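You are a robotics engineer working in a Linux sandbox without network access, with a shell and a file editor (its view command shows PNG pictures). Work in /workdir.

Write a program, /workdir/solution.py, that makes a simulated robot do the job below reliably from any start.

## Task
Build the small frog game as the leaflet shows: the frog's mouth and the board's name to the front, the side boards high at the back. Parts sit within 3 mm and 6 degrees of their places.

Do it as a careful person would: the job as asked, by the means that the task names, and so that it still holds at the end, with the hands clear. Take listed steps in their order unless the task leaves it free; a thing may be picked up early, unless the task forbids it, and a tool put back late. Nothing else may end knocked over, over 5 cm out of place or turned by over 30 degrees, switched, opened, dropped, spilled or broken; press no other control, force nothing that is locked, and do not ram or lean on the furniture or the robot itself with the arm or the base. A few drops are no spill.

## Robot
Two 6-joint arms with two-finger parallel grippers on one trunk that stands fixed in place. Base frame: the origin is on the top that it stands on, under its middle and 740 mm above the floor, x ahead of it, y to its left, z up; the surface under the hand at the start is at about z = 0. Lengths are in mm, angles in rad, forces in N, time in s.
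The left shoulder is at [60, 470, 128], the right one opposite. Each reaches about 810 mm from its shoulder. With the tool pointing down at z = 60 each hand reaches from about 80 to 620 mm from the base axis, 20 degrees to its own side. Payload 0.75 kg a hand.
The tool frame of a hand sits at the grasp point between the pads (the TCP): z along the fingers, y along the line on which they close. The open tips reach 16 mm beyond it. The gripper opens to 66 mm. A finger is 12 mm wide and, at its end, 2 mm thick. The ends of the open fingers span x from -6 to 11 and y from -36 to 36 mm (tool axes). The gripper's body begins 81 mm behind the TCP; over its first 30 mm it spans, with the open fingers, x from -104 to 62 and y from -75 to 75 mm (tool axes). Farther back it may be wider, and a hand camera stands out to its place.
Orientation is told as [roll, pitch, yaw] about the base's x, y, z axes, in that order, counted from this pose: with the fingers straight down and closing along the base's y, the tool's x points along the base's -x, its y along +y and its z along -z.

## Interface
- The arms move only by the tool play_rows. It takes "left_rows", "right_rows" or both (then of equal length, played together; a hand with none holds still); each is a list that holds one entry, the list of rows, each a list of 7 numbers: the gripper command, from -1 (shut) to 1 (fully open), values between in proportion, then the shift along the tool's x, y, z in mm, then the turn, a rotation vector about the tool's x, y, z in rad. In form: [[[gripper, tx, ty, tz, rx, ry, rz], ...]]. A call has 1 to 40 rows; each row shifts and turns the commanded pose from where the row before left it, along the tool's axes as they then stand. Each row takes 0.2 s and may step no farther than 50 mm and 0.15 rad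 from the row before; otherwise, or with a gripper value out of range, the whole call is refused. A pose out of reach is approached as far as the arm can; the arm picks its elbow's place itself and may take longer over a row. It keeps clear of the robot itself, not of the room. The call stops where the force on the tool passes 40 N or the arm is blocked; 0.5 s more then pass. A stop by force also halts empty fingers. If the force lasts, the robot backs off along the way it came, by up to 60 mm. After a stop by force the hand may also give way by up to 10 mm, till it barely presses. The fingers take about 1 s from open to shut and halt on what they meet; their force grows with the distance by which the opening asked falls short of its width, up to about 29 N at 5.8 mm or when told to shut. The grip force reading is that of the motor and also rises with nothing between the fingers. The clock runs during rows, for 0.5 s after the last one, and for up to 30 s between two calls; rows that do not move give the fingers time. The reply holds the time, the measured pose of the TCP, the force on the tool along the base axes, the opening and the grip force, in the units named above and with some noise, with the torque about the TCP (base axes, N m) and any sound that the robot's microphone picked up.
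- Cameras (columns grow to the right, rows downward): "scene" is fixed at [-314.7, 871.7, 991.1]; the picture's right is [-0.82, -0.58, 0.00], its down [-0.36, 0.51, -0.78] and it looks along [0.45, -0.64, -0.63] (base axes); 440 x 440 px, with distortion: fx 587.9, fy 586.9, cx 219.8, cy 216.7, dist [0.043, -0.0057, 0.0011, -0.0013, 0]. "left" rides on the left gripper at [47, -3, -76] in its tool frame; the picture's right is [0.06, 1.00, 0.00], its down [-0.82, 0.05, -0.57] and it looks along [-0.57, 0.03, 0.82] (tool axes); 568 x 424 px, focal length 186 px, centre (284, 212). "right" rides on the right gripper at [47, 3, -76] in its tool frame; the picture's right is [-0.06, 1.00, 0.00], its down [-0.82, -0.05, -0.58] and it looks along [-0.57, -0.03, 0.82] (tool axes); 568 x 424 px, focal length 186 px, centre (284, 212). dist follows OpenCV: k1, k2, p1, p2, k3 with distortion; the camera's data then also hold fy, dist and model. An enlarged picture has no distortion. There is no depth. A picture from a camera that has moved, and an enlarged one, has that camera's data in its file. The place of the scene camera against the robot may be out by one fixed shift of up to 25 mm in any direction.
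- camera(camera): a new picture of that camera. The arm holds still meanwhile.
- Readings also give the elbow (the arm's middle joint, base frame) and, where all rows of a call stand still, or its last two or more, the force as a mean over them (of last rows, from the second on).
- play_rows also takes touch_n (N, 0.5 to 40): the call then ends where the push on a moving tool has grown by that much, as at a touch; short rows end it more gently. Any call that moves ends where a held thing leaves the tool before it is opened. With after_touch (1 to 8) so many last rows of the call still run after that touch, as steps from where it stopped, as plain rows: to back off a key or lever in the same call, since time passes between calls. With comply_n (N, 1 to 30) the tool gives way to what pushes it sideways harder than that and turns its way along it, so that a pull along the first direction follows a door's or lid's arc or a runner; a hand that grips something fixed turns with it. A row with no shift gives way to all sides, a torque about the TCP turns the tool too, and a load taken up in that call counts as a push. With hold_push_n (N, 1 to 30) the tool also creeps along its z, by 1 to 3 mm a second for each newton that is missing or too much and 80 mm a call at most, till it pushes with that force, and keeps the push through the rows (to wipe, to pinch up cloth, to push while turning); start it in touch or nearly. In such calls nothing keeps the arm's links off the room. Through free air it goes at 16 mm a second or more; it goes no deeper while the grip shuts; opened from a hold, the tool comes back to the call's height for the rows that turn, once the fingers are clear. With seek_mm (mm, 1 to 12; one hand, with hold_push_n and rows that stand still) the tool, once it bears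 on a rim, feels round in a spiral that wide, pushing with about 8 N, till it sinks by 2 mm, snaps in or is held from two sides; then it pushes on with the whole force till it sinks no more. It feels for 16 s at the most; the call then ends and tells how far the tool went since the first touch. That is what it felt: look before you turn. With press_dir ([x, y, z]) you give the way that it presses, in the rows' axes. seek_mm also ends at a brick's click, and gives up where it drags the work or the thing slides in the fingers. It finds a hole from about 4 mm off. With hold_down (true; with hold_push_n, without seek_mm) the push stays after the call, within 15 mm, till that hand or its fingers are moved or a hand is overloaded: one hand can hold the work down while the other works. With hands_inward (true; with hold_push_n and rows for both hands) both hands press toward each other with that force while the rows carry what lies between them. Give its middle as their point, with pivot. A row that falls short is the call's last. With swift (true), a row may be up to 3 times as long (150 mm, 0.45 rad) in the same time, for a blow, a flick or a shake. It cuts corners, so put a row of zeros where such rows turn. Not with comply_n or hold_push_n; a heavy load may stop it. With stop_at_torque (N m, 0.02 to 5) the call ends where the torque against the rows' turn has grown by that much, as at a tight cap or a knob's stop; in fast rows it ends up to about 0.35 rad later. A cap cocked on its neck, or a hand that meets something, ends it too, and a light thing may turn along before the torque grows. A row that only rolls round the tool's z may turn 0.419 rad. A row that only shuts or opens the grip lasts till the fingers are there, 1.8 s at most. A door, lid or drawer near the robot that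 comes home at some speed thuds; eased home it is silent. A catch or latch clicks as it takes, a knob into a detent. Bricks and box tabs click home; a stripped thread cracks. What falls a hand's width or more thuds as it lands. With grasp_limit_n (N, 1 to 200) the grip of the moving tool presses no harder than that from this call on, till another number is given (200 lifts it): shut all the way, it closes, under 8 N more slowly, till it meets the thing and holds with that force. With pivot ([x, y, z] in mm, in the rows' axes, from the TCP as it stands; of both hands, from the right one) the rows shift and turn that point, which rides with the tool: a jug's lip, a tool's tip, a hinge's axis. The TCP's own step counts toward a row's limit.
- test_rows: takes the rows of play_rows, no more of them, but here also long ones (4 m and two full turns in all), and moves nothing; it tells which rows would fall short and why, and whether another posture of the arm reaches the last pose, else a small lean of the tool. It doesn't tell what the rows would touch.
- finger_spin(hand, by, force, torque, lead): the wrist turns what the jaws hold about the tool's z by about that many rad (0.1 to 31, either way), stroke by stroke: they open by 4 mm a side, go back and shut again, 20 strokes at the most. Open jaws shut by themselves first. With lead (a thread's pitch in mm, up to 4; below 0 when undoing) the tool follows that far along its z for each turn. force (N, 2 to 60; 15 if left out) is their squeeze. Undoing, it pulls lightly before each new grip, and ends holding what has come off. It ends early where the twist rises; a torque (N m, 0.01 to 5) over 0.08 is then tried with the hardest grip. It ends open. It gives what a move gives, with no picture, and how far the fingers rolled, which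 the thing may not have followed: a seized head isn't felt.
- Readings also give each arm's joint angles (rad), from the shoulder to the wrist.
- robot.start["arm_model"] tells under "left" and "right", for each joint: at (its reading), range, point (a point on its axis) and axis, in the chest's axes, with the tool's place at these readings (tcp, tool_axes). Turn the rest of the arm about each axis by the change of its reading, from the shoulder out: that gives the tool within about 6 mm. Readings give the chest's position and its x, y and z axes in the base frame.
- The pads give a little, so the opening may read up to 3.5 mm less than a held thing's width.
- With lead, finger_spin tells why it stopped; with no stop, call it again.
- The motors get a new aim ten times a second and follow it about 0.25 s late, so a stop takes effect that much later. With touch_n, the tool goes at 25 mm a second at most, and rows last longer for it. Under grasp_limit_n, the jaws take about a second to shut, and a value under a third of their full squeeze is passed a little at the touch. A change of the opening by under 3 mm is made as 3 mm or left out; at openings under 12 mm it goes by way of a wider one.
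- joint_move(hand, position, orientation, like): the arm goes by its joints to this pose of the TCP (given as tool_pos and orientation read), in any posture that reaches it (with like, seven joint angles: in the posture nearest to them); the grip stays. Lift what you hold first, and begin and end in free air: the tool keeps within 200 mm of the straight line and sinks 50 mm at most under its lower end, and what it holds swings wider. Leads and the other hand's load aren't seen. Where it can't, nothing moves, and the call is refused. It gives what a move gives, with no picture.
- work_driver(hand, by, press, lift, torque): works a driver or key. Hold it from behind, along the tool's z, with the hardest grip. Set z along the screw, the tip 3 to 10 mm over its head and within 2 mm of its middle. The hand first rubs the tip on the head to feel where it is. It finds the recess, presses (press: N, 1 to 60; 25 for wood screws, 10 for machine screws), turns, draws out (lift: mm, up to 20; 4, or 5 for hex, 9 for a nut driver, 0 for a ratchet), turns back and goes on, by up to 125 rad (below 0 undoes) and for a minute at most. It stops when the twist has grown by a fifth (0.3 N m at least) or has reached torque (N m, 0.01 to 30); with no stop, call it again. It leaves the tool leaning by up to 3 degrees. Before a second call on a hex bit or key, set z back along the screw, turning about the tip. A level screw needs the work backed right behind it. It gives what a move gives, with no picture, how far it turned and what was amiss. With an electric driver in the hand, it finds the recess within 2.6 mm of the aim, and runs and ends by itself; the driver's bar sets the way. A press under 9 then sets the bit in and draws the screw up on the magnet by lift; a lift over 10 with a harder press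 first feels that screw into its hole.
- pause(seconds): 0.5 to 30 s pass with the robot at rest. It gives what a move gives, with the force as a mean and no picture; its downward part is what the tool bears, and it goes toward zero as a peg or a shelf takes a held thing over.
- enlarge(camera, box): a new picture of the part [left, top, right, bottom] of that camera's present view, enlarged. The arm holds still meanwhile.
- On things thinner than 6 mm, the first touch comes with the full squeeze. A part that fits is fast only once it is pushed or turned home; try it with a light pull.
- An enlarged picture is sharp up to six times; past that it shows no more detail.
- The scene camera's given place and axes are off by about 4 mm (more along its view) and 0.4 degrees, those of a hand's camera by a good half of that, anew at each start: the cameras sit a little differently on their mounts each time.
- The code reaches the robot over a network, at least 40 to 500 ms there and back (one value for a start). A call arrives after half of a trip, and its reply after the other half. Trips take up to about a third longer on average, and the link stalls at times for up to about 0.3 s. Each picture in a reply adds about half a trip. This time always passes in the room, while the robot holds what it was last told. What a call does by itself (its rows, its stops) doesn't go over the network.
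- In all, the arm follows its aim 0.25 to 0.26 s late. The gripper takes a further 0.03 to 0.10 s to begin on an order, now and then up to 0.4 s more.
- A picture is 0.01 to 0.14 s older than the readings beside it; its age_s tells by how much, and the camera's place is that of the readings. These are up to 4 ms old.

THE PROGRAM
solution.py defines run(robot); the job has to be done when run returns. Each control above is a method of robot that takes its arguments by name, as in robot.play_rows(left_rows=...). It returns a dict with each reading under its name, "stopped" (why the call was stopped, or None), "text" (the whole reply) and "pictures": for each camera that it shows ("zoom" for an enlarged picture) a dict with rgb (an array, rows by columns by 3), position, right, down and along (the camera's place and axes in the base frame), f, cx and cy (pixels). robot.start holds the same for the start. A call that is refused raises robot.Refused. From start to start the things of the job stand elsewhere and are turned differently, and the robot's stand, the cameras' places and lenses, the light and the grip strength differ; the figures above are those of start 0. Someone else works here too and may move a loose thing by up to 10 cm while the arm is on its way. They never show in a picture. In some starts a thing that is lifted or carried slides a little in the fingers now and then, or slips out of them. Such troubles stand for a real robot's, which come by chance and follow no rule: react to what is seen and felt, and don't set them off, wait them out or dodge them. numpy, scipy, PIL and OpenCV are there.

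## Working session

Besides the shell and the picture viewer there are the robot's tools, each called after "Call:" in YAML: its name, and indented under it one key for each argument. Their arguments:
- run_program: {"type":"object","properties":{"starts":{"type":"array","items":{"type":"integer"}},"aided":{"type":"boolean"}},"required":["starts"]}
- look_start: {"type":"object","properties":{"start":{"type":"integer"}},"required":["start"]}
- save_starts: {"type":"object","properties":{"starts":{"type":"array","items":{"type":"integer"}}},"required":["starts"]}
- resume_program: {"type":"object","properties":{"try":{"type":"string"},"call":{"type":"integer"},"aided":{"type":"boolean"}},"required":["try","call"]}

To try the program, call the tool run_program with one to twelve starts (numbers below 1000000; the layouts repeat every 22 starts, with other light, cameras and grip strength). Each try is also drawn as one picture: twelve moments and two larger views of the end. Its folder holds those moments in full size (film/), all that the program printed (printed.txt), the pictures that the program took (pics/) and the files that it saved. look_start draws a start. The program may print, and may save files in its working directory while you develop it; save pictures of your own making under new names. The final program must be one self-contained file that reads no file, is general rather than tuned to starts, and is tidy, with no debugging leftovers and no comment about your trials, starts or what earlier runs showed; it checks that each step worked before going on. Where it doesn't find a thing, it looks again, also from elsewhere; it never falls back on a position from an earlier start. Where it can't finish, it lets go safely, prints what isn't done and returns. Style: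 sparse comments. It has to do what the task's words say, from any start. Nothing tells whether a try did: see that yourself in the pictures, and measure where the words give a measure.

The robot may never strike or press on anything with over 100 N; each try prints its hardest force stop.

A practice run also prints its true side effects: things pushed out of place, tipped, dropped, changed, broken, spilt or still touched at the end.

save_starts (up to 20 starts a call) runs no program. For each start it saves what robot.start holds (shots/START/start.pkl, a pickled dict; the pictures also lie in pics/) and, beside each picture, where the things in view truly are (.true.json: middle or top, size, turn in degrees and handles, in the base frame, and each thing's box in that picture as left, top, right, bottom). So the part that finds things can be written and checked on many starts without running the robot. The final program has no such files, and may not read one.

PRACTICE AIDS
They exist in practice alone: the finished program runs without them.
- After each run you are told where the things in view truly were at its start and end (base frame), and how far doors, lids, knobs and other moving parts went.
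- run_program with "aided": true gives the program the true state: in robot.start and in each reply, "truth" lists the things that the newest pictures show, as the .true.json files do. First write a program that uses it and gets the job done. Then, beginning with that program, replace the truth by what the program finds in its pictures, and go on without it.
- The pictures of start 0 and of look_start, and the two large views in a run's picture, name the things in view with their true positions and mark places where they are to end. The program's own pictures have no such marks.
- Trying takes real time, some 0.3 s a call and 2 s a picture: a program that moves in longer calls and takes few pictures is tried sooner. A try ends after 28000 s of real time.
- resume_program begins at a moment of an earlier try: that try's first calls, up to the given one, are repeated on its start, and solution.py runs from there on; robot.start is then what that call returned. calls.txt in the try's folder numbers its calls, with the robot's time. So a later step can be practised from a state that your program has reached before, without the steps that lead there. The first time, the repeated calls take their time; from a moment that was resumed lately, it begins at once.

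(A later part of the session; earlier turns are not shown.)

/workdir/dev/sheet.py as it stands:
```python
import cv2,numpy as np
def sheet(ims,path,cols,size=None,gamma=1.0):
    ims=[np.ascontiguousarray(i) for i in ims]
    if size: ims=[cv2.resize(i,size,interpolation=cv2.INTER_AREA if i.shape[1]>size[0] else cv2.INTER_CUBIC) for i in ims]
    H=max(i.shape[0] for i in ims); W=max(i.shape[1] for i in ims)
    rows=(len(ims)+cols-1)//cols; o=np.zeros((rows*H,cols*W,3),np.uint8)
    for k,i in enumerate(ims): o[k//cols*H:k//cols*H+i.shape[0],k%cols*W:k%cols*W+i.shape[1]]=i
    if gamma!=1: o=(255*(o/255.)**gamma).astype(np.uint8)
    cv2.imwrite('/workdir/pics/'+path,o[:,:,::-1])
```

```bash
cd /workdir && ls -la . src dev runs && wc -l src/* dev/*
```

```text
.:
total 72
drwxr-xr-x  8 agent agent  4096 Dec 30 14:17 .
drwxr-xr-x 22 root  root   4096 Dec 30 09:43 ..
drwxr-xr-x  2 agent agent  4096 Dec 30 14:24 dev
drwxr-xr-x  2 agent agent  4096 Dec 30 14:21 pics
drwxr-xr-x 10 agent agent  4096 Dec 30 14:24 runs
drwxr-xr-x 22 agent agent  4096 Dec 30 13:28 shots
-rw-r--r--  1 agent agent 32983 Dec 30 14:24 solution.py
drwxr-xr-x  2 agent agent  4096 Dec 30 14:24 src
drwxr-xr-x  3 agent agent  4096 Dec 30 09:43 start0

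dev:
total 36
drwxr-xr-x 2 agent agent 4096 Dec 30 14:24 .
drwxr-xr-x 8 agent agent 4096 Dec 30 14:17 ..
-rw-r--r-- 1 agent agent 2099 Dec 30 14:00 base0.py
-rw-r--r-- 1 agent agent 4975 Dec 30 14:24 ex1.py
-rw-r--r-- 1 agent agent 2690 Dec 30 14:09 kin0.py
-rw-r--r-- 1 agent agent 2979 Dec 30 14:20 lib.py
-rw-r--r-- 1 agent agent 2358 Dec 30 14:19 models.py
-rw-r--r-- 1 agent agent  584 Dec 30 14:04 sheet.py

runs:
total 40
drwxr-xr-x 10 agent agent 4096 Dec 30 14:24 .
drwxr-xr-x  8 agent agent 4096 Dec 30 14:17 ..
drwxr-xr-x  3 agent agent 4096 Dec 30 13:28 002_start1
drwxr-xr-x  4 agent agent 4096 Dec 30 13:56 003_start6
drwxr-xr-x  4 agent agent 4096 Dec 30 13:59 004_start6
drwxr-xr-x  4 agent agent 4096 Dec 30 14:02 005_start6
drwxr-xr-x  4 agent agent 4096 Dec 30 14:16 006_start0
drwxr-xr-x  4 agent agent 4096 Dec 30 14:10 006_start7
drwxr-xr-x  4 agent agent 4096 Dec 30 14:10 006_start9
drwxr-xr-x  4 agent agent 4096 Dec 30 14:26 007_start0

src:
total 44
drwxr-xr-x 2 agent agent  4096 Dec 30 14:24 .
drwxr-xr-x 8 agent agent  4096 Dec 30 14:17 ..
-rw-r--r-- 1 agent agent  1325 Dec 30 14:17 a_geometry.py
-rw-r--r-- 1 agent agent  3786 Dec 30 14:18 b_shapes.py
-rw-r--r-- 1 agent agent  3029 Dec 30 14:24 c_models.py
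-rw-r--r-- 1 agent agent  8668 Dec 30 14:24 d_vision.py
-rw-r--r-- 1 agent agent 11200 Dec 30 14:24 e_arm.py
   67 src/a_geometry.py
   79 src/b_shapes.py
   66 src/c_models.py
  174 src/d_vision.py
  266 src/e_arm.py
   38 dev/base0.py
   56 dev/ex1.py
   53 dev/kin0.py
   46 dev/lib.py
   30 dev/models.py
    9 dev/sheet.py
  884 total
```

```bash
cd /workdir && cat src/a_geometry.py src/b_shapes.py src/c_models.py
```

```text
"""Builds the small frog game with two arms, guided by the hand cameras."""
import itertools

import cv2
import numpy as np
from scipy.spatial import ConvexHull
from scipy.spatial.transform import Rotation

DEG = np.pi / 180
EX, EY, EZ = np.eye(3)
DOWN = np.diag([-1.0, 1.0, -1.0])


# ---------------------------------------------------------------- geometry

def turn(vector):
    return cv2.Rodrigues(np.array(vector, float))[0]


def turn_vector(R):
    return Rotation.from_matrix(R[:3, :3]).as_rotvec()


def pose(R=None, p=(0, 0, 0)):
    T = np.eye(4)
    if R is not None:
        T[:3, :3] = R
    T[:3, 3] = p
    return T


def flat(x, y, z=0.0, yaw=0.0):
    return pose(turn(EZ * yaw), (x, y, z))


def inverse(T):
    return pose(T[:3, :3].T, -T[:3, :3].T @ T[:3, 3])


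def apply(T, points):
    return np.asarray(points, float) @ T[:3, :3].T + T[:3, 3]


def shifted(T, offset):
    return pose(T[:3, :3], T[:3, 3] + offset)


def step(v):
    return pose(turn(v[3:]), v[:3])


def difference(A, B):
    D = inverse(A) @ B
    return np.concatenate([D[:3, 3], turn_vector(D)])


def unit(v):
    return v / np.maximum(np.linalg.norm(v, axis=-1, keepdims=True), 1e-9)


def yaw_of(T):
    return np.arctan2(T[1, 0] - T[0, 1], T[0, 0] + T[1, 1])


def lean_of(T):
    return np.arccos(np.clip(T[2, 2], -1, 1))


# ------------------------------------------------------------------ shapes

class Shape:
    """A body made of convex solids, with sample points on its edges and on the rims of its holes."""

    def __init__(self, solids, holes=(), spacing=2.0):
        self.solids = [np.array(s, float) for s in solids]
        self.corners = np.vstack(self.solids)
        hulls = [ConvexHull(s) for s in self.solids]
        planes = [np.unique(np.round(h.equations, 5), axis=0) for h in hulls]
        self.planes = np.vstack(planes)
        self.first = np.cumsum([0] + [len(p) for p in planes[:-1]])
        rows = []
        for hull in hulls:
            for i, neighbours in enumerate(hull.neighbors):
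                for k, j in enumerate(neighbours):
                    n1, n2 = hull.equations[[i, j], :3]
                    if i < j and n1 @ n2 < 0.9999:
                        a, b = hull.points[np.delete(hull.simplices[i], k)]
                        rows += self._along(a, b, n1, n2, spacing)
        rows = np.array(rows)
        P, n1, n2 = rows[:, :3], rows[:, 6:9], rows[:, 9:12]
        rows = list(rows[(self.distance(P + 0.3 * n1 - 0.05 * n2) > 0) & (self.distance(P + 0.3 * n2 - 0.05 * n1) > 0)])
        count = len(rows)
        for x, y, z, r, depth in holes:
            rim = ring(x, y, z, r, 24)
            for a, b in zip(rim, np.roll(rim, -1, axis=0)):
                wall = unit([x, y, z] - (a + b) / 2)
                rows += self._along(a, b, wall, EZ, spacing / 2)
                rows += self._along(a - depth * EZ, b - depth * EZ, wall, -EZ, spacing / 2, depth, 2 * r)
        rows = np.array(rows)
        self.P, self.tangent, self.n1, self.n2 = (rows[:, k:k + 3] for k in (0, 3, 6, 9))
        self.depth, self.bore = rows[:, 12], rows[:, 13]
        self.sharp = (np.arange(len(rows)) < count) & (np.sum(self.n1 * self.n2, axis=1) < 0.75)
        self.middle = (self.corners.min(0) + self.corners.max(0)) / 2
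        self.radius = np.linalg.norm(self.corners - self.middle, axis=1).max()

    @staticmethod
    def _along(a, b, n1, n2, spacing, depth=0, bore=1):
        n = max(1, round(np.linalg.norm(b - a) / spacing))
        return [[*(a + (b - a) * (i + 0.5) / n), *unit(b - a), *n1, *n2, depth, bore] for i in range(n)]

    def distance(self, points):
        """A lower bound of the points' distance; negative inside."""
        d = points @ self.planes[:, :3].T + self.planes[:, 3]
        return np.maximum.reduceat(d, self.first, axis=1).min(axis=1)

    def hides(self, points, eye, margin=-0.15):
        start = (points @ self.planes[:, :3].T + self.planes[:, 3] - margin).astype(np.float32)
        rate = (self.planes[:, :3] @ eye + self.planes[:, 3] - margin).astype(np.float32) - start
        t = -start / np.where(np.abs(rate) < 1e-6, 1e-6, rate)
        enter = np.maximum.reduceat(np.where(rate <= -1e-6, t, 0), self.first, axis=1)
        leave = np.minimum.reduceat(np.where(rate > -1e-6, t, 1), self.first, axis=1)
        return (np.maximum(enter, 0) < np.minimum(leave, 1)).any(axis=1)


def block(xs, ys, zs):
    return np.array(list(itertools.product(xs, ys, zs)), float)


def ring(x, y, z, r, n=16):
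    a = np.arange(n) * 2 * np.pi / n
    return np.stack([x + r * np.cos(a), y + r * np.sin(a), np.full(n, z)], axis=1)


def slab(outline, half):
    """An outline in x and z, drawn out along y."""
    return np.array([(x, y, z) for x, z in outline for y in (-half, half)], float)


def egg(centre, radii, pitch=0.0):
    ball = np.vstack([ring(0, 0, np.sin(a), np.cos(a), 14) for a in np.linspace(-1.2, 1.2, 7)] + [EZ, -EZ])
    return apply(pose(turn(EX * pitch), centre), ball * radii)


def around(solids, count):
    return [apply(flat(0, 0, 0, 2 * np.pi * k / count), s) for k in range(count) for s in solids]


# ------------------------------------------------------------------- parts
# Each part's origin is the middle of its underside; the box's is the middle of its top, its front toward -y.

BOX_TOP = 70.0
HOLES = [(s * 92, y) for s in (1, -1) for y in (75, 15, -60)] + [(0, 80), (0, -65)]
CORNERS = [(sx * 143, sy * 118) for sy in (1, -1) for sx in (1, -1)]


def make_box():
    tenon = np.vstack([block((-4.8, 4.8), (-4.8, 4.8), (0, 16)), block((-3.8, 3.8), (-3.8, 3.8), (18,))])
    solids = [block((-160.2, 160.2), (-135.2, 135.2), (-0.2, 0))] + [tenon + (x, y, 0) for x, y in CORNERS]
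    return Shape(solids, [(x, y, 0, 16.7, 10) for x, y in HOLES], spacing=5)


def make_frog():
    solids = [block((-39, 39), (-24, 24), (0, 5)), egg((0, 6, 20), (20.5, 18.6, 16)),
              egg((0, -17, 28), (17.7, 17, 6), -0.1), egg((0, -10, 44), (18.2, 17, 6), -0.6)]
    for s in (1, -1):
        solids += [egg((s * 11.5, -11, 54), (6, 6, 6)), egg((s * 18, 10.8, 14.6), (6.3, 14, 10.6), -0.4)]
    return Shape(solids, [(s * 31, 0, 5, 3.45, 5) for s in (1, -1)])


def make_stand():
    upright = [block((25.2, 30.8), (-11, 11), (5, 29.4))]
    for s in (1, -1):
        upright.append(np.vstack([block((25.2, 30.8), (s * 3.75, s * 11), (29.4, 38)),
                                  block((25.2, 30.8), (s * 7, s * 11), (42.4,))]))
    holes = [(0, 0, 5, 17, 5), (39, 0, 5, 3.45, 5), (-39, 0, 5, 3.45, 5)]
    return Shape([block((-46, 46), (-23, 23), (0, 5))] + around(upright, 2), holes)


def make_wheel():
    axle = np.vstack([ring(0, 0, z, 2.9, 14) for z in (-36, 36)])[:, [2, 0, 1]] + (0, 0, 15)
    paddles = block((-23.1, 23.1), (-20.2, 20.2), (-0.85, 0.85))
    return Shape([axle] + [apply(pose(turn(EX * s * np.pi / 4), (0, 0, 15)), paddles) for s in (1, -1)])


def make_bridge():
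    a = np.linspace(0, np.pi, 13)
    arch = [slab([(r * np.cos(t), 18 + r * np.sin(t)) for t in a[i:i + 2] for r in (17.6, 20.5)], 9) for i in range(12)]
    leg = [block((17.6, 20.5), (-9, 9), (0, 18)), block((17.6, 33), (-9, 9), (0, 5))]
    return Shape(arch + around(leg, 2), [(s * 26, 0, 5, 3.45, 5) for s in (1, -1)])


def make_post():
    pillar = np.vstack([block((3.6, 13), (3.6, 13), (0, 66)), block((5.6, 13), (5.6, 13), (70,))])
    core = np.vstack([block((-8, 8), (-8, 8), (0, 66)), block((-6, 6), (-6, 6), (70,))])
    return Shape(around([pillar], 4) + [core])


def make_name_board():
    top = [(134 * u, 108 - 40 * u * u) for u in np.linspace(-1, 1, 25)]
    return Shape([slab([(-134, 0), (134, 0)] + top, 3)], spacing=4)


def make_side_board():
    return Shape([slab([(-109, 0), (109, 0), (109, 68), (80, 68), (-109, 40)], 3)], spacing=4)


BOX = make_box()
SHAPES = dict(frog=make_frog(), stand=make_stand(), wheel=make_wheel(), bridge=make_bridge(), post=make_post(),
              name=make_name_board(), side=make_side_board())
FINGER = Shape([np.vstack([block((-6, 11), (0, 3), (16,)), block((-25, 25), (0, 42), (-81,))])], spacing=6)
PALM = Shape([block((-104, 20), (-75, 75), (-81, -111))], spacing=12)
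```

```bash
cd /workdir && cat src/d_vision.py src/e_arm.py
```

```text
# ------------------------------------------------------------------ vision

PAD = 28
TONES = np.float32([[1 / 3, 2, 0.75], [1 / 3, -2, 0.75], [1 / 3, 0, -1.5]])


class View:
    """A picture with its camera's pose T in some frame."""

    def __init__(self, picture, T=None):
        self.rgb = np.asarray(picture["rgb"])
        self.f = picture["f"]
        self.centre = np.array([picture["cx"], picture["cy"]]) - 0.5
        self.size = np.array(self.rgb.shape[1::-1])
        axes = np.array([picture["right"], picture["down"], picture["along"]]).T
        self.T = pose(turn(turn_vector(axes)), picture["position"]) if T is None else T
        self.soft = cv2.GaussianBlur(self.rgb.astype(np.float32), (0, 0), 0.7) + 14
        self.tones = np.log(self.soft) @ TONES
        self.maps = {}

    def project(self, points):
        P = apply(inverse(self.T), points)
        z = np.maximum(P[..., 2:], 1e-3)
        return P[..., :2] / z * self.f + self.centre

    def rays(self, pixels):
        xy = (np.asarray(pixels, float) - self.centre) / self.f
        return np.concatenate([xy, np.ones_like(xy[..., :1])], axis=-1) @ self.T[:3, :3].T

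    def onto(self, pixels, z):
        d = self.rays(pixels)
        return self.T[:3, 3] + d * (z - self.T[2, 3]) / np.minimum(d[..., 2:], -1e-3)

    def inside(self, pixels, border=2):
        return ((pixels > border) & (pixels < self.size - 1 - border)).all(axis=-1)

    def edge_maps(self, cell):
        """Edge strength in eight directions, on a grid of that many pixels."""
        if cell not in self.maps:
            small = cv2.resize(self.tones, None, fx=1 / cell, fy=1 / cell, interpolation=cv2.INTER_AREA)
            gx, gy = (cv2.Sobel(small, cv2.CV_32F, *d) / 4 for d in ((1, 0), (0, 1)))
            across = [np.linalg.norm(gx * np.cos(a) + gy * np.sin(a), axis=2) for a in np.arange(8) * np.pi / 8]
            clear = [np.maximum(across[k] - across[k - 4], 0) for k in range(8)]
            self.maps[cell] = [np.pad(cv2.GaussianBlur(c / (c + 0.15), (0, 0), 0.8), PAD) for c in clear]
        return self.maps[cell]

    def silhouette(self, shape, T):
        mask = np.zeros(self.size[::-1], np.uint8)
        for solid in shape.solids:
            uv = np.clip(self.project(apply(T, solid)), -4000, 4000)
            cv2.fillConvexPoly(mask, cv2.convexHull(np.round(uv * 8).astype(np.int32)), 1, shift=3)
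        return mask


def sample(image, pixels):
    uv = np.ascontiguousarray(pixels, np.float32)
    return cv2.remap(image, uv[..., 0], uv[..., 1], cv2.INTER_LINEAR, borderMode=cv2.BORDER_REPLICATE)


def visible_edges(view, shape, T, others=()):
    """Indices of the edge samples in plain sight. others: (shape, pose, margin) of what may hide them."""
    eye = apply(inverse(T), view.T[:3, 3])
    sight = unit(eye - shape.P)
    f1, f2 = np.sum(sight * shape.n1, axis=1), np.sum(sight * shape.n2, axis=1)
    ok = (-f1 * f2 > shape.depth / shape.bore * (1 - f2 ** 2)) | (shape.sharp & (np.minimum(f1, f2) > 0.1))
    ok &= view.inside(view.project(apply(T, shape.P))) & (np.abs(np.sum(sight * shape.tangent, axis=1)) < 0.97)
    index = np.flatnonzero(ok)
    P = shape.P + sight * (shape.depth / np.maximum(np.abs(f2), 0.05))[:, None]
    for other, where, margin in [(shape, T, -0.15), *others]:
        if len(index):
            local = inverse(where) @ T
            index = index[~other.hides(apply(local, P[index]), apply(local, eye), margin)]
    return index


def edge_frames(view, shape, T, index):
    P = shape.P[index]
    uv = view.project(apply(T, P))
    along = unit(view.project(apply(T, P + 0.1 * shape.tangent[index])) - uv)
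    return uv, along, along[:, ::-1] * [1, -1]


def edge_profiles(view, uv, along, normal, reach):
    """The colour change across each edge and its scatter along it, at offsets of -reach to reach pixels."""
    line = uv[:, None] + normal[:, None] * np.arange(-reach - 1, reach + 2)[None, :, None]
    rgb = np.array([sample(view.soft, line + along[:, None] * s) for s in (-2.4, -1.2, 0, 1.2, 2.4)])
    change = ((rgb[:, :, 2:] - rgb[:, :, :-2]) / rgb.mean(axis=(0, 2), keepdims=True)) @ TONES
    return np.linalg.norm(change.mean(axis=0), axis=2), np.sqrt(change.var(axis=0).sum(axis=2))


def find_edges(view, uv, along, normal, reach):
    strength, scatter = edge_profiles(view, uv, along, normal, reach + 1)
    mid, low, high = strength[:, 1:-1], strength[:, :-2], strength[:, 2:]
    grain = np.median(scatter, axis=1, keepdims=True)
    clear = np.maximum(mid - 0.02 - grain - 0.5 * scatter[:, 1:-1], 0)
    offsets = np.arange(-reach, reach + 1)
    merit = np.where((mid >= low) & (mid > high), clear / (clear + 0.2), 0) * np.exp(-0.7 * (offsets / reach) ** 2)
    rows, best = np.arange(len(uv)), merit.argmax(axis=1)
    a, b, c = low[rows, best], mid[rows, best], high[rows, best]
    offset = offsets[best] + np.clip(0.5 * (a - c) / np.minimum(a - 2 * b + c, -1e-6), -0.5, 0.5)
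    return offset, np.where(merit[rows, best] > 0, np.minimum(clear[rows, best] / 0.1, 1), 0)


class Fit:
    """A pose, the share of the visible edge samples that were found there, their count and the covariance."""

    def __init__(self, T, share=0.0, count=0, cov=None):
        self.T, self.share, self.count, self.cov = T, share, count, cov


def refine(views, shape, T, sigma, others=(), reaches=(8, 5, 3, 2, 2), prior=None):
    """Moves the shape till its edges lie on those of the pictures. sigma: the prior's width in mm and rad."""
    prior = T if prior is None else prior
    weight = np.diag(1 / np.asarray(sigma, float) ** 2)
    for reach in reaches:
        found = []
        for view in views:
            index = visible_edges(view, shape, T, others)
            if len(index):
                uv, along, normal = edge_frames(view, shape, T, index)
                offset, trust = find_edges(view, uv, along, normal, reach)
                found.append((view, shape.P[index], normal, uv + normal * offset[:, None], trust))
        if not found:
            return Fit(T)
        for scale in reach * np.array([0.6, 0.4, 0.3, 0.25]):
            H, g, good, count = weight.copy(), weight @ difference(T, prior), 0, 0
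            for view, P, normal, goal, trust in found:
                C = inverse(view.T) @ T
                Q = apply(C, P)
                xy = Q[:, :2] / Q[:, 2:]
                error = np.sum((goal - view.centre - xy * view.f) * normal, axis=1)
                pull = np.column_stack([normal, -np.sum(normal * xy, axis=1)]) * view.f / Q[:, 2:] @ C[:3, :3]
                J = np.hstack([pull, np.cross(P, pull)])
                w = trust / (1 + (error / scale) ** 2 / 2) ** 2 / (2 * scale) ** 2
                H += J.T @ (J * w[:, None])
                g += J.T @ (w * error)
                good += np.sum(np.minimum(2 * trust, 1) * (np.abs(error) < 1.2))
                count += len(P)
            T = T @ step(np.linalg.solve(H, g))
    return Fit(T, good / count, count, np.linalg.inv(H))


def best_shifts(view, shape, T, others, reach, keep=3):
    """The shifts in the picture, of up to reach pixels, that lay most of the shape's edges on edges."""
    index = visible_edges(view, shape, T, others)
    if len(index) < 10:
        return []
    index = index[::1 + len(index) // 200]
    uv, _, normal = edge_frames(view, shape, T, index)
    cell = max(1, round(reach / 16))
    maps = view.edge_maps(cell)
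    n = int(np.ceil(reach / cell))
    turns = np.round(np.arctan2(normal[:, 1], normal[:, 0]) / np.pi * 8).astype(int) % 8
    score = np.zeros((2 * n + 1, 2 * n + 1), np.float32)
    for (u, v), k in zip(np.round((uv + 0.5) / cell - 0.5).astype(int) + PAD, turns):
        score += maps[k][v - n:v + n + 1, u - n:u + n + 1]
    peaks = np.argwhere(score >= cv2.dilate(score, np.ones((5, 5))))
    peaks = sorted(peaks, key=lambda p: -score[tuple(p)])[:keep]
    return [(score[tuple(p)] / len(uv), uv.mean(axis=0), (p[::-1] - n) * cell) for p in peaks]


def search(views, shape, guesses, sigma, others, reach, keep=4, reaches=(5, 3, 2, 2)):
    """Tries each guess at shifts of up to reach pixels in the first view, and refines the best."""
    view, trials = views[0], []
    eye = view.T[:3, 3]
    for T in guesses:
        for score, uv, shift in best_shifts(view, shape, T, others, reach):
            R = turn(np.cross(unit(view.rays(uv)), unit(view.rays(uv + shift))))
            trials.append((score, pose(R, eye - R @ eye) @ T, T))
    trials.sort(key=lambda t: -t[0])
    fits = [refine(views, shape, T, sigma, others, reaches, prior) for _, T, prior in trials[:keep]]
    return max(fits, key=lambda f: f.share * f.count ** 0.3, default=Fit(guesses[0]))


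# -------------------------------------------------------------------- arms

UPPER_ARM, ELBOW_BEND, FOREARM, HAND = 305.85, 0.1959, 300.0, 199.8
JOINT_LOW = np.array([-2.95, -1.7, 0.42, -2.9, 0.15, -2.95])
JOINT_HIGH = np.array([2.95, 1.17, 3.0, 2.9, 2.13, 2.95])
FULL_OPEN = 66.0


class Trouble(Exception):
    pass


class Stopped(Trouble):
    pass


def forward(shoulder, q):
    R = turn(EZ * q[0])
    p = shoulder + R @ turn(EY * (q[1] + ELBOW_BEND)) @ EZ * UPPER_ARM
    R = R @ turn(EY * (q[1] + q[2]))
    p = p + R @ EZ * FOREARM
    R = R @ turn(EZ * q[3]) @ turn(EY * q[4]) @ turn(EZ * q[5])
    return pose(R, p + R @ EZ * HAND)


def joints(shoulder, T):
    """The joint angles for a pose of the tool; past its reach the arm is stretched."""
    w = T[:3, 3] - T[:3, 2] * HAND - shoulder
    c = np.clip((w @ w - UPPER_ARM ** 2 - FOREARM ** 2) / (2 * UPPER_ARM * FOREARM), -1, 1)
    bend = np.arccos(c)
    lift = np.arctan2(np.hypot(w[0], w[1]), w[2]) - np.arctan2(FOREARM * np.sin(bend), UPPER_ARM + FOREARM * c)
    swing = np.arctan2(w[1], w[0])
    M = (turn(EZ * swing) @ turn(EY * (lift + bend))).T @ T[:3, :3]
    return np.array([swing, lift - ELBOW_BEND, bend + ELBOW_BEND, np.arctan2(M[1, 2], M[0, 2]),
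                     np.arccos(np.clip(M[2, 2], -1, 1)), np.arctan2(M[2, 1], -M[2, 0])])


class Friction:
    """Tracks, for each joint, how far the command must lead: a sag plus a play in the direction of travel."""

    def __init__(self):
        self.state = np.array([[0, 0, 0, 0, -8, 0], [5, 10, 4, 2, 2, 4]]).T * 1e-3
        self.cov = np.array([np.diag([10e-3, 0.3 * play]) ** 2 for play in self.state[:, 1]])
        self.noise = np.array([1.2, 1.5, 2.5, 2.5, 3.5, 2]) * 1e-3

    def lead(self, way):
        return self.state[:, 0] + self.state[:, 1] * way

    def unsettle(self, amount):
        self.cov[:, 0, 0] += amount ** 2

    def learn(self, lead, way):
        for j in np.flatnonzero(np.abs(way) > 0.5):
            h = np.array([1, np.sign(way[j])])
            gain = self.cov[j] @ h / (h @ self.cov[j] @ h + self.noise[j] ** 2)
            self.state[j] += gain * (lead[j] - h @ self.state[j])
            self.cov[j] -= np.outer(gain, h @ self.cov[j])
        self.state[:, 1] = np.maximum(self.state[:, 1], 0)


class Arm:
    # Unknowns: six joint offsets, the camera's seat, the shoulder's seat, the bending of shoulder and elbow.
    UNKNOWN = np.array([0.02] * 3 + [0.04] * 3 + [1.8] * 3 + [0.004] * 3 + [2] * 3 + [0.004] * 2 + [0.004] * 2)

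    def __init__(self, robot, side):
        self.robot, self.side = robot, side
        start = robot.start
        self.shoulder = np.add(start["chest position"], start["arm_model"][side]["point"][1])
        self.error = np.zeros(len(self.UNKNOWN))
        self.friction = Friction()
        self.opening = FULL_OPEN
        self.take(start)
        self.mount = inverse(self.read) @ View(start["pictures"][side]).T
        self.command = pose(DOWN, self.read[:3, 3])

    def take(self, reply):
        R = Rotation.from_euler("xyz", reply[self.side + "_orientation"]).as_matrix() @ DOWN
        self.read = pose(R, reply[self.side + "_tool_pos"])
        self.width = reply[self.side + "_grip_width"]
        self.force = np.array(reply[self.side + "_wrist_force"])

    @property
    def q(self):
        return joints(self.shoulder, self.read)

    @property
    def tool(self):
        return self.true_pose(self.q, self.error)

    def true_pose(self, q, error):
        upper, fore = np.sin(q[1] + ELBOW_BEND), np.sin(q[1] + q[2])
        bending = [0, error[17] * (upper + 0.7 * fore), error[18] * fore, 0, 0, 0]
        seat = pose(turn([error[15], error[16], 0]), self.shoulder + error[12:15])
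        return seat @ forward(np.zeros(3), q + error[:6] + bending)

    def lens(self, error=None):
        return self.mount @ step((self.error if error is None else error)[6:12])

    def solve(self, T):
        goal = joints(self.shoulder, T)
        q = goal - self.error[:6]
        for _ in range(2):
            q = q + (goal - joints(self.shoulder, self.true_pose(q, self.error)) + np.pi) % (2 * np.pi) - np.pi
        return q

    def slack(self, T):
        """The least room to a joint's end, in rad; negative when out of reach."""
        q = joints(self.shoulder, T) - self.error[:6]
        return min((q - JOINT_LOW).min(), (JOINT_HIGH - q).min())

    def fingers(self, T=None, width=None, margin=1.5):
        T = self.tool if T is None else T
        half = (self.width if width is None else width) / 2
        return [(FINGER, T @ flat(0, half), margin), (FINGER, T @ np.diag([1, -1, 1, 1]) @ flat(0, half), margin),
                (PALM, T, margin)]

    def play(self, commands, **options):
        rows, last = [], self.command
        grip = float(np.clip(2 * self.opening / FULL_OPEN - 1, -1, 1))
        for T in commands:
            d = difference(last, T)
            n = int(max(np.linalg.norm(d[:3]) / 48, np.linalg.norm(d[3:]) / 0.145)) + 1
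            for k in range(n):
                rows.append([grip, *map(float, turn(d[3:] * k / n).T @ d[:3] / n), *map(float, d[3:] / n)])
            last = T
        for i in range(0, len(rows), 40):
            reply = self.robot.play_rows(**{self.side + "_rows": [rows[i:i + 40]]}, **options)
            self.take(reply)
            if reply["stopped"]:
                self.command = forward(self.shoulder, self.q + self.friction.lead(0))
                self.friction.unsettle(0.01)
                raise Stopped(reply["stopped"])
        self.command = last

    def follow(self, poses, free=True, **options):
        """Takes the tool through these true poses, one a row."""
        last = start = self.q
        way, commands = np.zeros(6), []
        for T in poses:
            q = self.solve(T)
            moved = np.abs(q - last) > 0.0012
            way, last = np.where(moved, np.sign(q - last), way), np.where(moved, q, last)
            commands.append(forward(self.shoulder, q + self.friction.lead(way)))
        self.play(commands, **options)
        if free:
            self.friction.unsettle(0.0012 + 0.006 * min(np.abs(last - start).max(), 1))
            self.friction.learn(joints(self.shoulder, self.command) - self.q, way)

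    def line(self, T, pace=15.0, **options):
        self.follow(line(self.tool, T, pace), **options)

    def settle(self, T, tolerance=1.0, point=(0, 0, 0), tries=4, height=2.0):
        for _ in range(tries):
            now = self.tool
            off = apply(T, point) - apply(now, point)
            if np.hypot(*off[:2]) < tolerance and abs(off[2]) < height and np.abs(difference(now, T)[3:]).max() < 0.012:
                return
            self.follow([T, T])

    def relax(self):
        self.play([forward(self.shoulder, self.q + self.friction.lead(0))] * 2)

    def grip(self, opening):
        self.opening = opening
        self.play([self.command])

    def look(self, box=None):
        """A picture, whole or enlarged, with the camera's true pose."""
        if box is None:
            picture = self.robot.camera(camera=self.side)["pictures"][self.side]
        else:
            picture = self.robot.enlarge(camera=self.side, box=[float(v) for v in box])["pictures"]["zoom"]
        view = View(picture)
        self.read = view.T @ inverse(self.mount)
        view.T = self.tool @ self.lens()
        return view

    def look_at(self, points, border=8.0):
        whole = self.robot.start["pictures"][self.side]
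        size = np.array(whole["rgb"].shape[1::-1], float)
        P = apply(inverse(self.tool @ self.lens()), points)
        depth = np.maximum(P[:, 2:], 20)
        uv = np.clip(P[:, :2] / depth * whole["f"] + (whole["cx"], whole["cy"]), 0, size)
        part = np.clip(((np.ptp(uv, axis=0) + 2 * border * whole["f"] / depth.mean()) / size).max(), 1 / 4, 1)
        corner = np.clip((uv.min(0) + uv.max(0) - size * part) / 2, 0, size * (1 - part))
        return self.look() if part > 0.9 else self.look([*corner, *(corner + size * part)])


def eased(n):
    t = np.arange(1, n + 1) / n
    return t if n < 4 else 0.5 * t + 0.25 * (1 - np.cos(np.pi * t))


def line(A, B, pace=15.0):
    d = difference(A, B)
    n = int(max(np.linalg.norm(d[:3]) / pace, np.linalg.norm(d[3:]) / 0.1)) + 1
    return [A @ step(d * t) for t in eased(n)]


def sweep(arm, A, B, pace=32.0):
    """A path round the shoulder on which the joints turn evenly."""
    qa, qb = (joints(arm.shoulder, T) for T in (A, B))
    ends = [T[:3, 3] - arm.shoulder for T in (A, B)]
    a, b = (np.array([np.arctan2(p[1], p[0]), np.hypot(p[0], p[1]), p[2]]) for p in ends)
    length = np.linalg.norm((b - a) * [max(a[1], b[1]), 1, 1])
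    n = int(max(length / pace, np.abs(qb - qa).max() / 0.11)) + 1
    poses = []
    for t in eased(n):
        swing, radius, z = a + (b - a) * t
        poses.append(pose(forward(arm.shoulder, qa + (qb - qa) * t)[:3, :3],
                          arm.shoulder + (radius * np.cos(swing), radius * np.sin(swing), z)))
    return poses[:-1] + [B]


class Calibration:
    """A Kalman filter over the box's place and both arms' unknowns, fed with sightings of the box."""

    def __init__(self, arms):
        self.arms = arms
        self.place = np.zeros(3)
        self.cov = np.diag(np.concatenate([[1, 1, 1]] + [Arm.UNKNOWN] * len(arms)) ** 2)

    @property
    def box(self):
        return flat(self.place[0], self.place[1], BOX_TOP, self.place[2])

    def put_box(self, T):
        self.place = np.array([T[0, 3], T[1, 3], yaw_of(T)])
        self.cov[:3], self.cov[:, :3] = 0, 0
        self.cov[:3, :3] = np.diag([30, 30, 0.2]) ** 2

    def linearise(self, arm, seen):
        """The sighting's departure from what is expected, and how that hangs on the unknowns."""
        q, n = arm.q, len(Arm.UNKNOWN)

        def departure(x):
            camera = arm.true_pose(q, x[3:]) @ arm.lens(x[3:])
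            return difference(inverse(camera) @ flat(x[0], x[1], BOX_TOP, x[2]), seen)

        x = np.concatenate([self.place, arm.error])
        off, J = departure(x), np.zeros((6, len(self.cov)))
        columns = np.concatenate([np.arange(3), 3 + self.arms.index(arm) * n + np.arange(n)])
        for column, dx in zip(columns, np.eye(len(x)) * 1e-5):
            J[:, column] = (off - departure(x + dx)) / 1e-5
        return off, J

    def doubt(self, arm):
        """How far the box may seem to lie from where it is expected, in mm and rad."""
        _, J = self.linearise(arm, inverse(arm.tool @ arm.lens()) @ self.box)
        return np.sqrt(np.diag(J @ self.cov @ J.T))

    def update(self, arm, seen, cov):
        """seen: the box in the camera's frame. Tells whether it agrees with the earlier sightings."""
        off, J = self.linearise(arm, seen)
        S = J @ self.cov @ J.T + 2 * cov + np.diag([0.4] * 3 + [0.002] * 3) ** 2
        if off @ np.linalg.solve(S, off) > 70:
            return False
        gain = self.cov @ J.T @ np.linalg.inv(S)
        change = gain @ off
        self.cov -= gain @ S @ gain.T
        self.place += change[:3]
        for each, error in zip(self.arms, change[3:].reshape(len(self.arms), -1)):
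            each.error += error
        return True
```

```bash
cd /workdir && cat dev/ex1.py dev/lib.py
```

```text
import pickle,time
LOG=[]
def keep(tag,arm,view,**k): LOG.append(dict(tag=tag,side=arm.side,rgb=view.rgb,f=view.f,centre=view.centre,T=view.T,tool=arm.tool,width=arm.width,**k))
def see_box(cal,arm):
    v=arm.look(); eye=v.T[:3,3]; d=cal.doubt(arm); wide=d[:3].max()>3
    gs=[pose(turn(v.T[:3,2]*a),eye-turn(v.T[:3,2]*a)@eye)@shifted(cal.box,[0,0,dz]) for a in ((-.08,-.04,0,.04,.08) if wide else (0,)) for dz in ((-8,0,8) if wide else (0,))]
    f=search([v],BOX,gs,[30,30,30,.2,.2,.2],arm.fingers(),35 if wide else 10,6,(8,6,4,3,2,2))
    d0=difference(cal.box,f.T); ok=f.share>.6 and cal.update(arm,inverse(v.T)@f.T,f.cov)
    print(arm.side,'box %.2f %d'%(f.share,f.count),ok,np.round(d0[:3],1),np.round(d0[3:]/DEG,2),np.round(d[:3],1)); keep('box',arm,v,fit=f.T)
    return f
def go(arm,T):
    arm.follow(sweep(arm,arm.tool,T)); o=difference(T,arm.tool); print('  go',np.round(o[:3],1),np.round(o[3:]/DEG,1))
def run(robot):
    t0=time.time()
    L,R=Arm(robot,'left'),Arm(robot,'right'); cal=Calibration([L,R]); TR={}
    for t in robot.start['truth']: TR.setdefault(t['name'].split()[-2 if 'board' in t['name'].split()[-1] else -1],flat(*t['centre'][:2],t['foot_top_z'][0],t['yaw']*DEG))
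    cal.put_box(TR['box']); park={a:pose(DOWN,[300,a.shoulder[1],260]) for a in (L,R)}
    for a in (L,R): go(a,park[a])
    for a in (L,R):
        s=np.sign(a.shoulder[1]); c=cal.box[:3,3]
        for dx,dy,z,yaw,tilt in ((-40,100,230,-.9,0),(30,90,170,-2.2,.2),(-90,40,170,.5,.3),(-20,60,200,-1,.5)):
            p=np.array([c[0]+dx,c[1]+s*dy,z]); az=np.arctan2(*(p-a.shoulder)[1::-1])
            go(a,pose(turn(EZ*az)@turn(-EY*tilt)@turn(EZ*(s*yaw-az))@DOWN,p)); see_box(cal,a)
        go(a,park[a]); print(np.round(a.error,3),np.round(a.friction.state.T*1e3,1))
    print('real',time.time()-t0)
    side=lambda s,spin=0:turn(EX*s*80*DEG)@turn(EZ*(s*np.pi/2+spin))@DOWN
    watch=pose(side(-1),[300,120,270]); print('slack',L.slack(watch)); go(L,watch)
    for yaw,w in ((np.pi/2,66),(0,66),(np.pi/2,20)):
        R.grip(w); go(R,pose(turn(EZ*yaw)@DOWN,[300,-90,250])); keep('gripper',L,L.look_at(apply(R.tool,block((-100,70),(-75,75),(20,-150)))),other=R.tool,ow=R.width)
        keep('own',R,R.look(),fit=None)
    G=dict(frog=(flat(0,2,22+16,np.pi/2),62),stand=(flat(28,0,36,np.pi/2),30),wheel=(flat(0,0,18,0),50),bridge=(flat(0,0,36,0),40),post=(flat(0,0,58,0),46))
    for n,(g,w) in G.items():
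        P=TR[n]; S=SHAPES[n]
        cands=[P@g@flat(0,0,0,k*np.pi)@pose(DOWN) for k in (0,1)]; T=max(cands,key=R.slack); g=inverse(P)@T
        go(R,pose(R.tool[:3,:3],[*R.tool[:2,3],250])); R.grip(w); go(R,shifted(T,[0,0,170])); R.line(shifted(T,[0,0,70]))
        v=R.look_at(apply(P,S.corners),15); f=search([v],S,[P@flat(0,0,0,a) for a in (-.03,0,.03)],[10,10,3,.02,.02,.1],R.fingers(),50,6,(8,5,3,2,2))
        d=difference(P,f.T); print(n,'fit %.2f %d'%(f.share,f.count),np.round(d[:3],1),np.round(d[3:]/DEG,1)); keep(n,R,v,fit=f.T)
        T=flat(*f.T[:3,3],yaw_of(f.T))@g; R.line(shifted(T,[0,0,25])); R.settle(shifted(T,[0,0,25])); R.line(T,6); print(' at',np.round(difference(T,R.tool)[:3],1)); R.settle(T)
        held=inverse(R.tool)@f.T; R.grip(0); print(' width',R.width)
        R.line(shifted(T,[0,0,100]))
        v=R.look_at(apply(R.tool@held,S.corners),10); f=search([v],S,[R.tool@held],[3,3,3,.1,.1,.1],R.fingers(),25,6,(8,5,3,2,2)); d=difference(R.tool@held,f.T)
        print(n,'held %.2f %d'%(f.share,f.count),np.round(d[:3],1),np.round(d[3:]/DEG,1),R.width); keep(n+' held',R,v,fit=f.T); held=inverse(R.tool)@f.T
        up=shifted(T,[0,0,200]); R.line(up)
        for Tv in (pose(turn(EZ*np.pi/2)@DOWN,[300,-20,300]),pose(turn(EZ*0)@DOWN,[300,-20,300]),pose(side(1),[300,-50,310])):
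            go(R,Tv); keep(n+' seen',L,L.look_at(apply(R.tool@held,S.corners),12),fit=R.tool@held,other=R.tool,ow=R.width)
        go(R,pose(DOWN,[300,-150,280])); go(R,up); R.line(shifted(T,[0,0,15])); R.line(shifted(T,[0,0,-2]),4,free=False); R.relax(); R.grip(w); R.line(shifted(T,[0,0,100]))
    go(R,park[R]); go(L,pose(DOWN,[300,300,280])); go(L,park[L])
    watch=pose(side(1),[300,-100,290]); go(R,watch)
    for n,h in (('name',100),('side',50)):
        P=TR[n]; S=SHAPES[n]; T=max([P@flat(0,0,h,k*np.pi)@pose(DOWN) for k in (0,1)],key=L.slack); L.grip(30); go(L,shifted(T,[0,0,150])); L.line(shifted(T,[0,0,50])); keep(n,L,L.look(),fit=P)
        L.line(T,8); L.settle(T); held=inverse(L.tool)@P; L.grip(0); print(n,L.width); L.line(shifted(T,[0,0,30]),6); up=shifted(T,[0,0,190]); L.line(up); keep(n+' held',L,L.look(),fit=L.tool@held)
        for yaw in (0,.5):
            go(L,pose(turn(EZ*yaw)@DOWN,[300,150,340])); keep(n+' seen',R,R.look_at(apply(L.tool@held,S.corners),12),fit=L.tool@held,other=L.tool,ow=L.width)
        go(L,up); L.line(shifted(T,[0,0,25])); L.settle(shifted(T,[0,0,25])); L.line(shifted(T,[0,0,-2]),4,free=False); L.relax(); L.grip(30); L.line(up)
    print('real',time.time()-t0)
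    pickle.dump(LOG,open('log.pkl','wb'))
import glob,pickle,sys,json,time
for _f in sorted(glob.glob('/workdir/src/[a-x]_*.py')): exec(compile(open(_f).read(),_f,'exec'))
sys.path.insert(0,'/workdir/dev')
from sheet import sheet
np.set_printoptions(precision=2,suppress=True,linewidth=200)
def draw(view,items,others=(),s=2,gamma=1.):
    im=cv2.resize(view.rgb,None,fx=s,fy=s,interpolation=cv2.INTER_CUBIC)
    if gamma!=1: im=(255*(im/255.)**gamma).astype(np.uint8)
    for shape,T in items:
        i=visible_edges(view,shape,T,others)
        if not len(i): continue
        uv,al,n=edge_frames(view,shape,T,i); off,tr=find_edges(view,uv,al,n,2)
        for p,o,t in zip(uv,off,tr):
            cv2.circle(im,tuple(np.round(((p+.5)*s-.5)*8).astype(int)),8,(0,255,255) if abs(o)<1.2 and t>.2 else (255,0,255),-1,cv2.LINE_AA,3)
    return im
def crop(view,shape,T,im,s=2,pad=15):
    uv=view.project(apply(T,shape.corners)); a=np.maximum(uv.min(0)-pad,0); b=np.minimum(uv.max(0)+pad,view.size)
    a,b=(a*s).astype(int),(b*s).astype(int); return im[a[1]:b[1],a[0]:b[0]]
from scipy.spatial import cKDTree
def fitdims(build,P,free,data,rounds=5,reach=3,verbose=True,sig=[30,30,30,.2,.2,.2],ps=3.):
    """data: list of [views,T,others]"""
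    for it in range(rounds):
        S=build(P); key=lambda s:np.hstack([s.P,s.n1+s.n2,np.abs(s.tangent)]); D=[]
        for k in free:
            S2=build({**P,k:P[k]+.01}); d,j=cKDTree(key(S2)).query(key(S)); D.append(np.where(d[:,None]<.1,(S2.P[j]-S.P)/.01,0))
        D=np.array(D); H=np.eye(len(free))/ps**2; g=np.zeros(len(free)); sh=[]
        for d in data:
            f=refine(d[0],S,d[1],sig,d[2],(reach,2)); d[1]=T=f.T; sh.append(f.share)
            Hh=np.zeros((6+len(free),)*2); Hh[:6,:6]=np.diag(1/np.array(sig)**2); gg=np.zeros(6+len(free))
            for v in d[0]:
                i=visible_edges(v,S,T,d[2])
                if not len(i): continue
                uv,al,n=edge_frames(v,S,T,i); e,tr=find_edges(v,uv,al,n,reach); C=inverse(v.T)@T; Q=apply(C,S.P[i]); xy=Q[:,:2]/Q[:,2:]
                pull=np.column_stack([n,-np.sum(n*xy,1)])*v.f/Q[:,2:]@C[:3,:3]
                J=np.hstack([pull,np.cross(S.P[i],pull),np.einsum('knj,nj->nk',D[:,i],pull)]); w=tr/(1+(e/(reach*.4))**2/2)**2
                Hh+=J.T@(J*w[:,None]); gg+=J.T@(w*e)
            K=Hh[6:,:6]@np.linalg.inv(Hh[:6,:6]); H+=Hh[6:,6:]-K@Hh[:6,6:]; g+=gg[6:]-K@gg[:6]
        dx=np.linalg.solve(H,g)
        for k,x in zip(free,dx): P[k]+=float(np.clip(x,-1.5,1.5))
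    sd=np.sqrt(np.diag(np.linalg.inv(H)))
    if verbose: print('share',np.round(np.percentile(sh,[0,50,100]),2),' '.join(f'{k}={P[k]:.2f}({s:.2f})' for k,s in zip(free,sd)))
    return build(P)
fing=Shape([np.vstack([block((-6,11),(33*s,36*s),(16,)),block((-25,25),(33*s,75*s),(-81,))]) for s in (1,-1)]+[block((-104,20),(-75,75),(-81,-111))])
def toolof(view,side):
    s=1 if side=='left' else -1
    return view.T@inverse(pose(turn(np.array([-28.08,-26.43,83.64] if s>0 else [-26.87,-28.52,90.22])*DEG),[47,-3*s,-76]))
```

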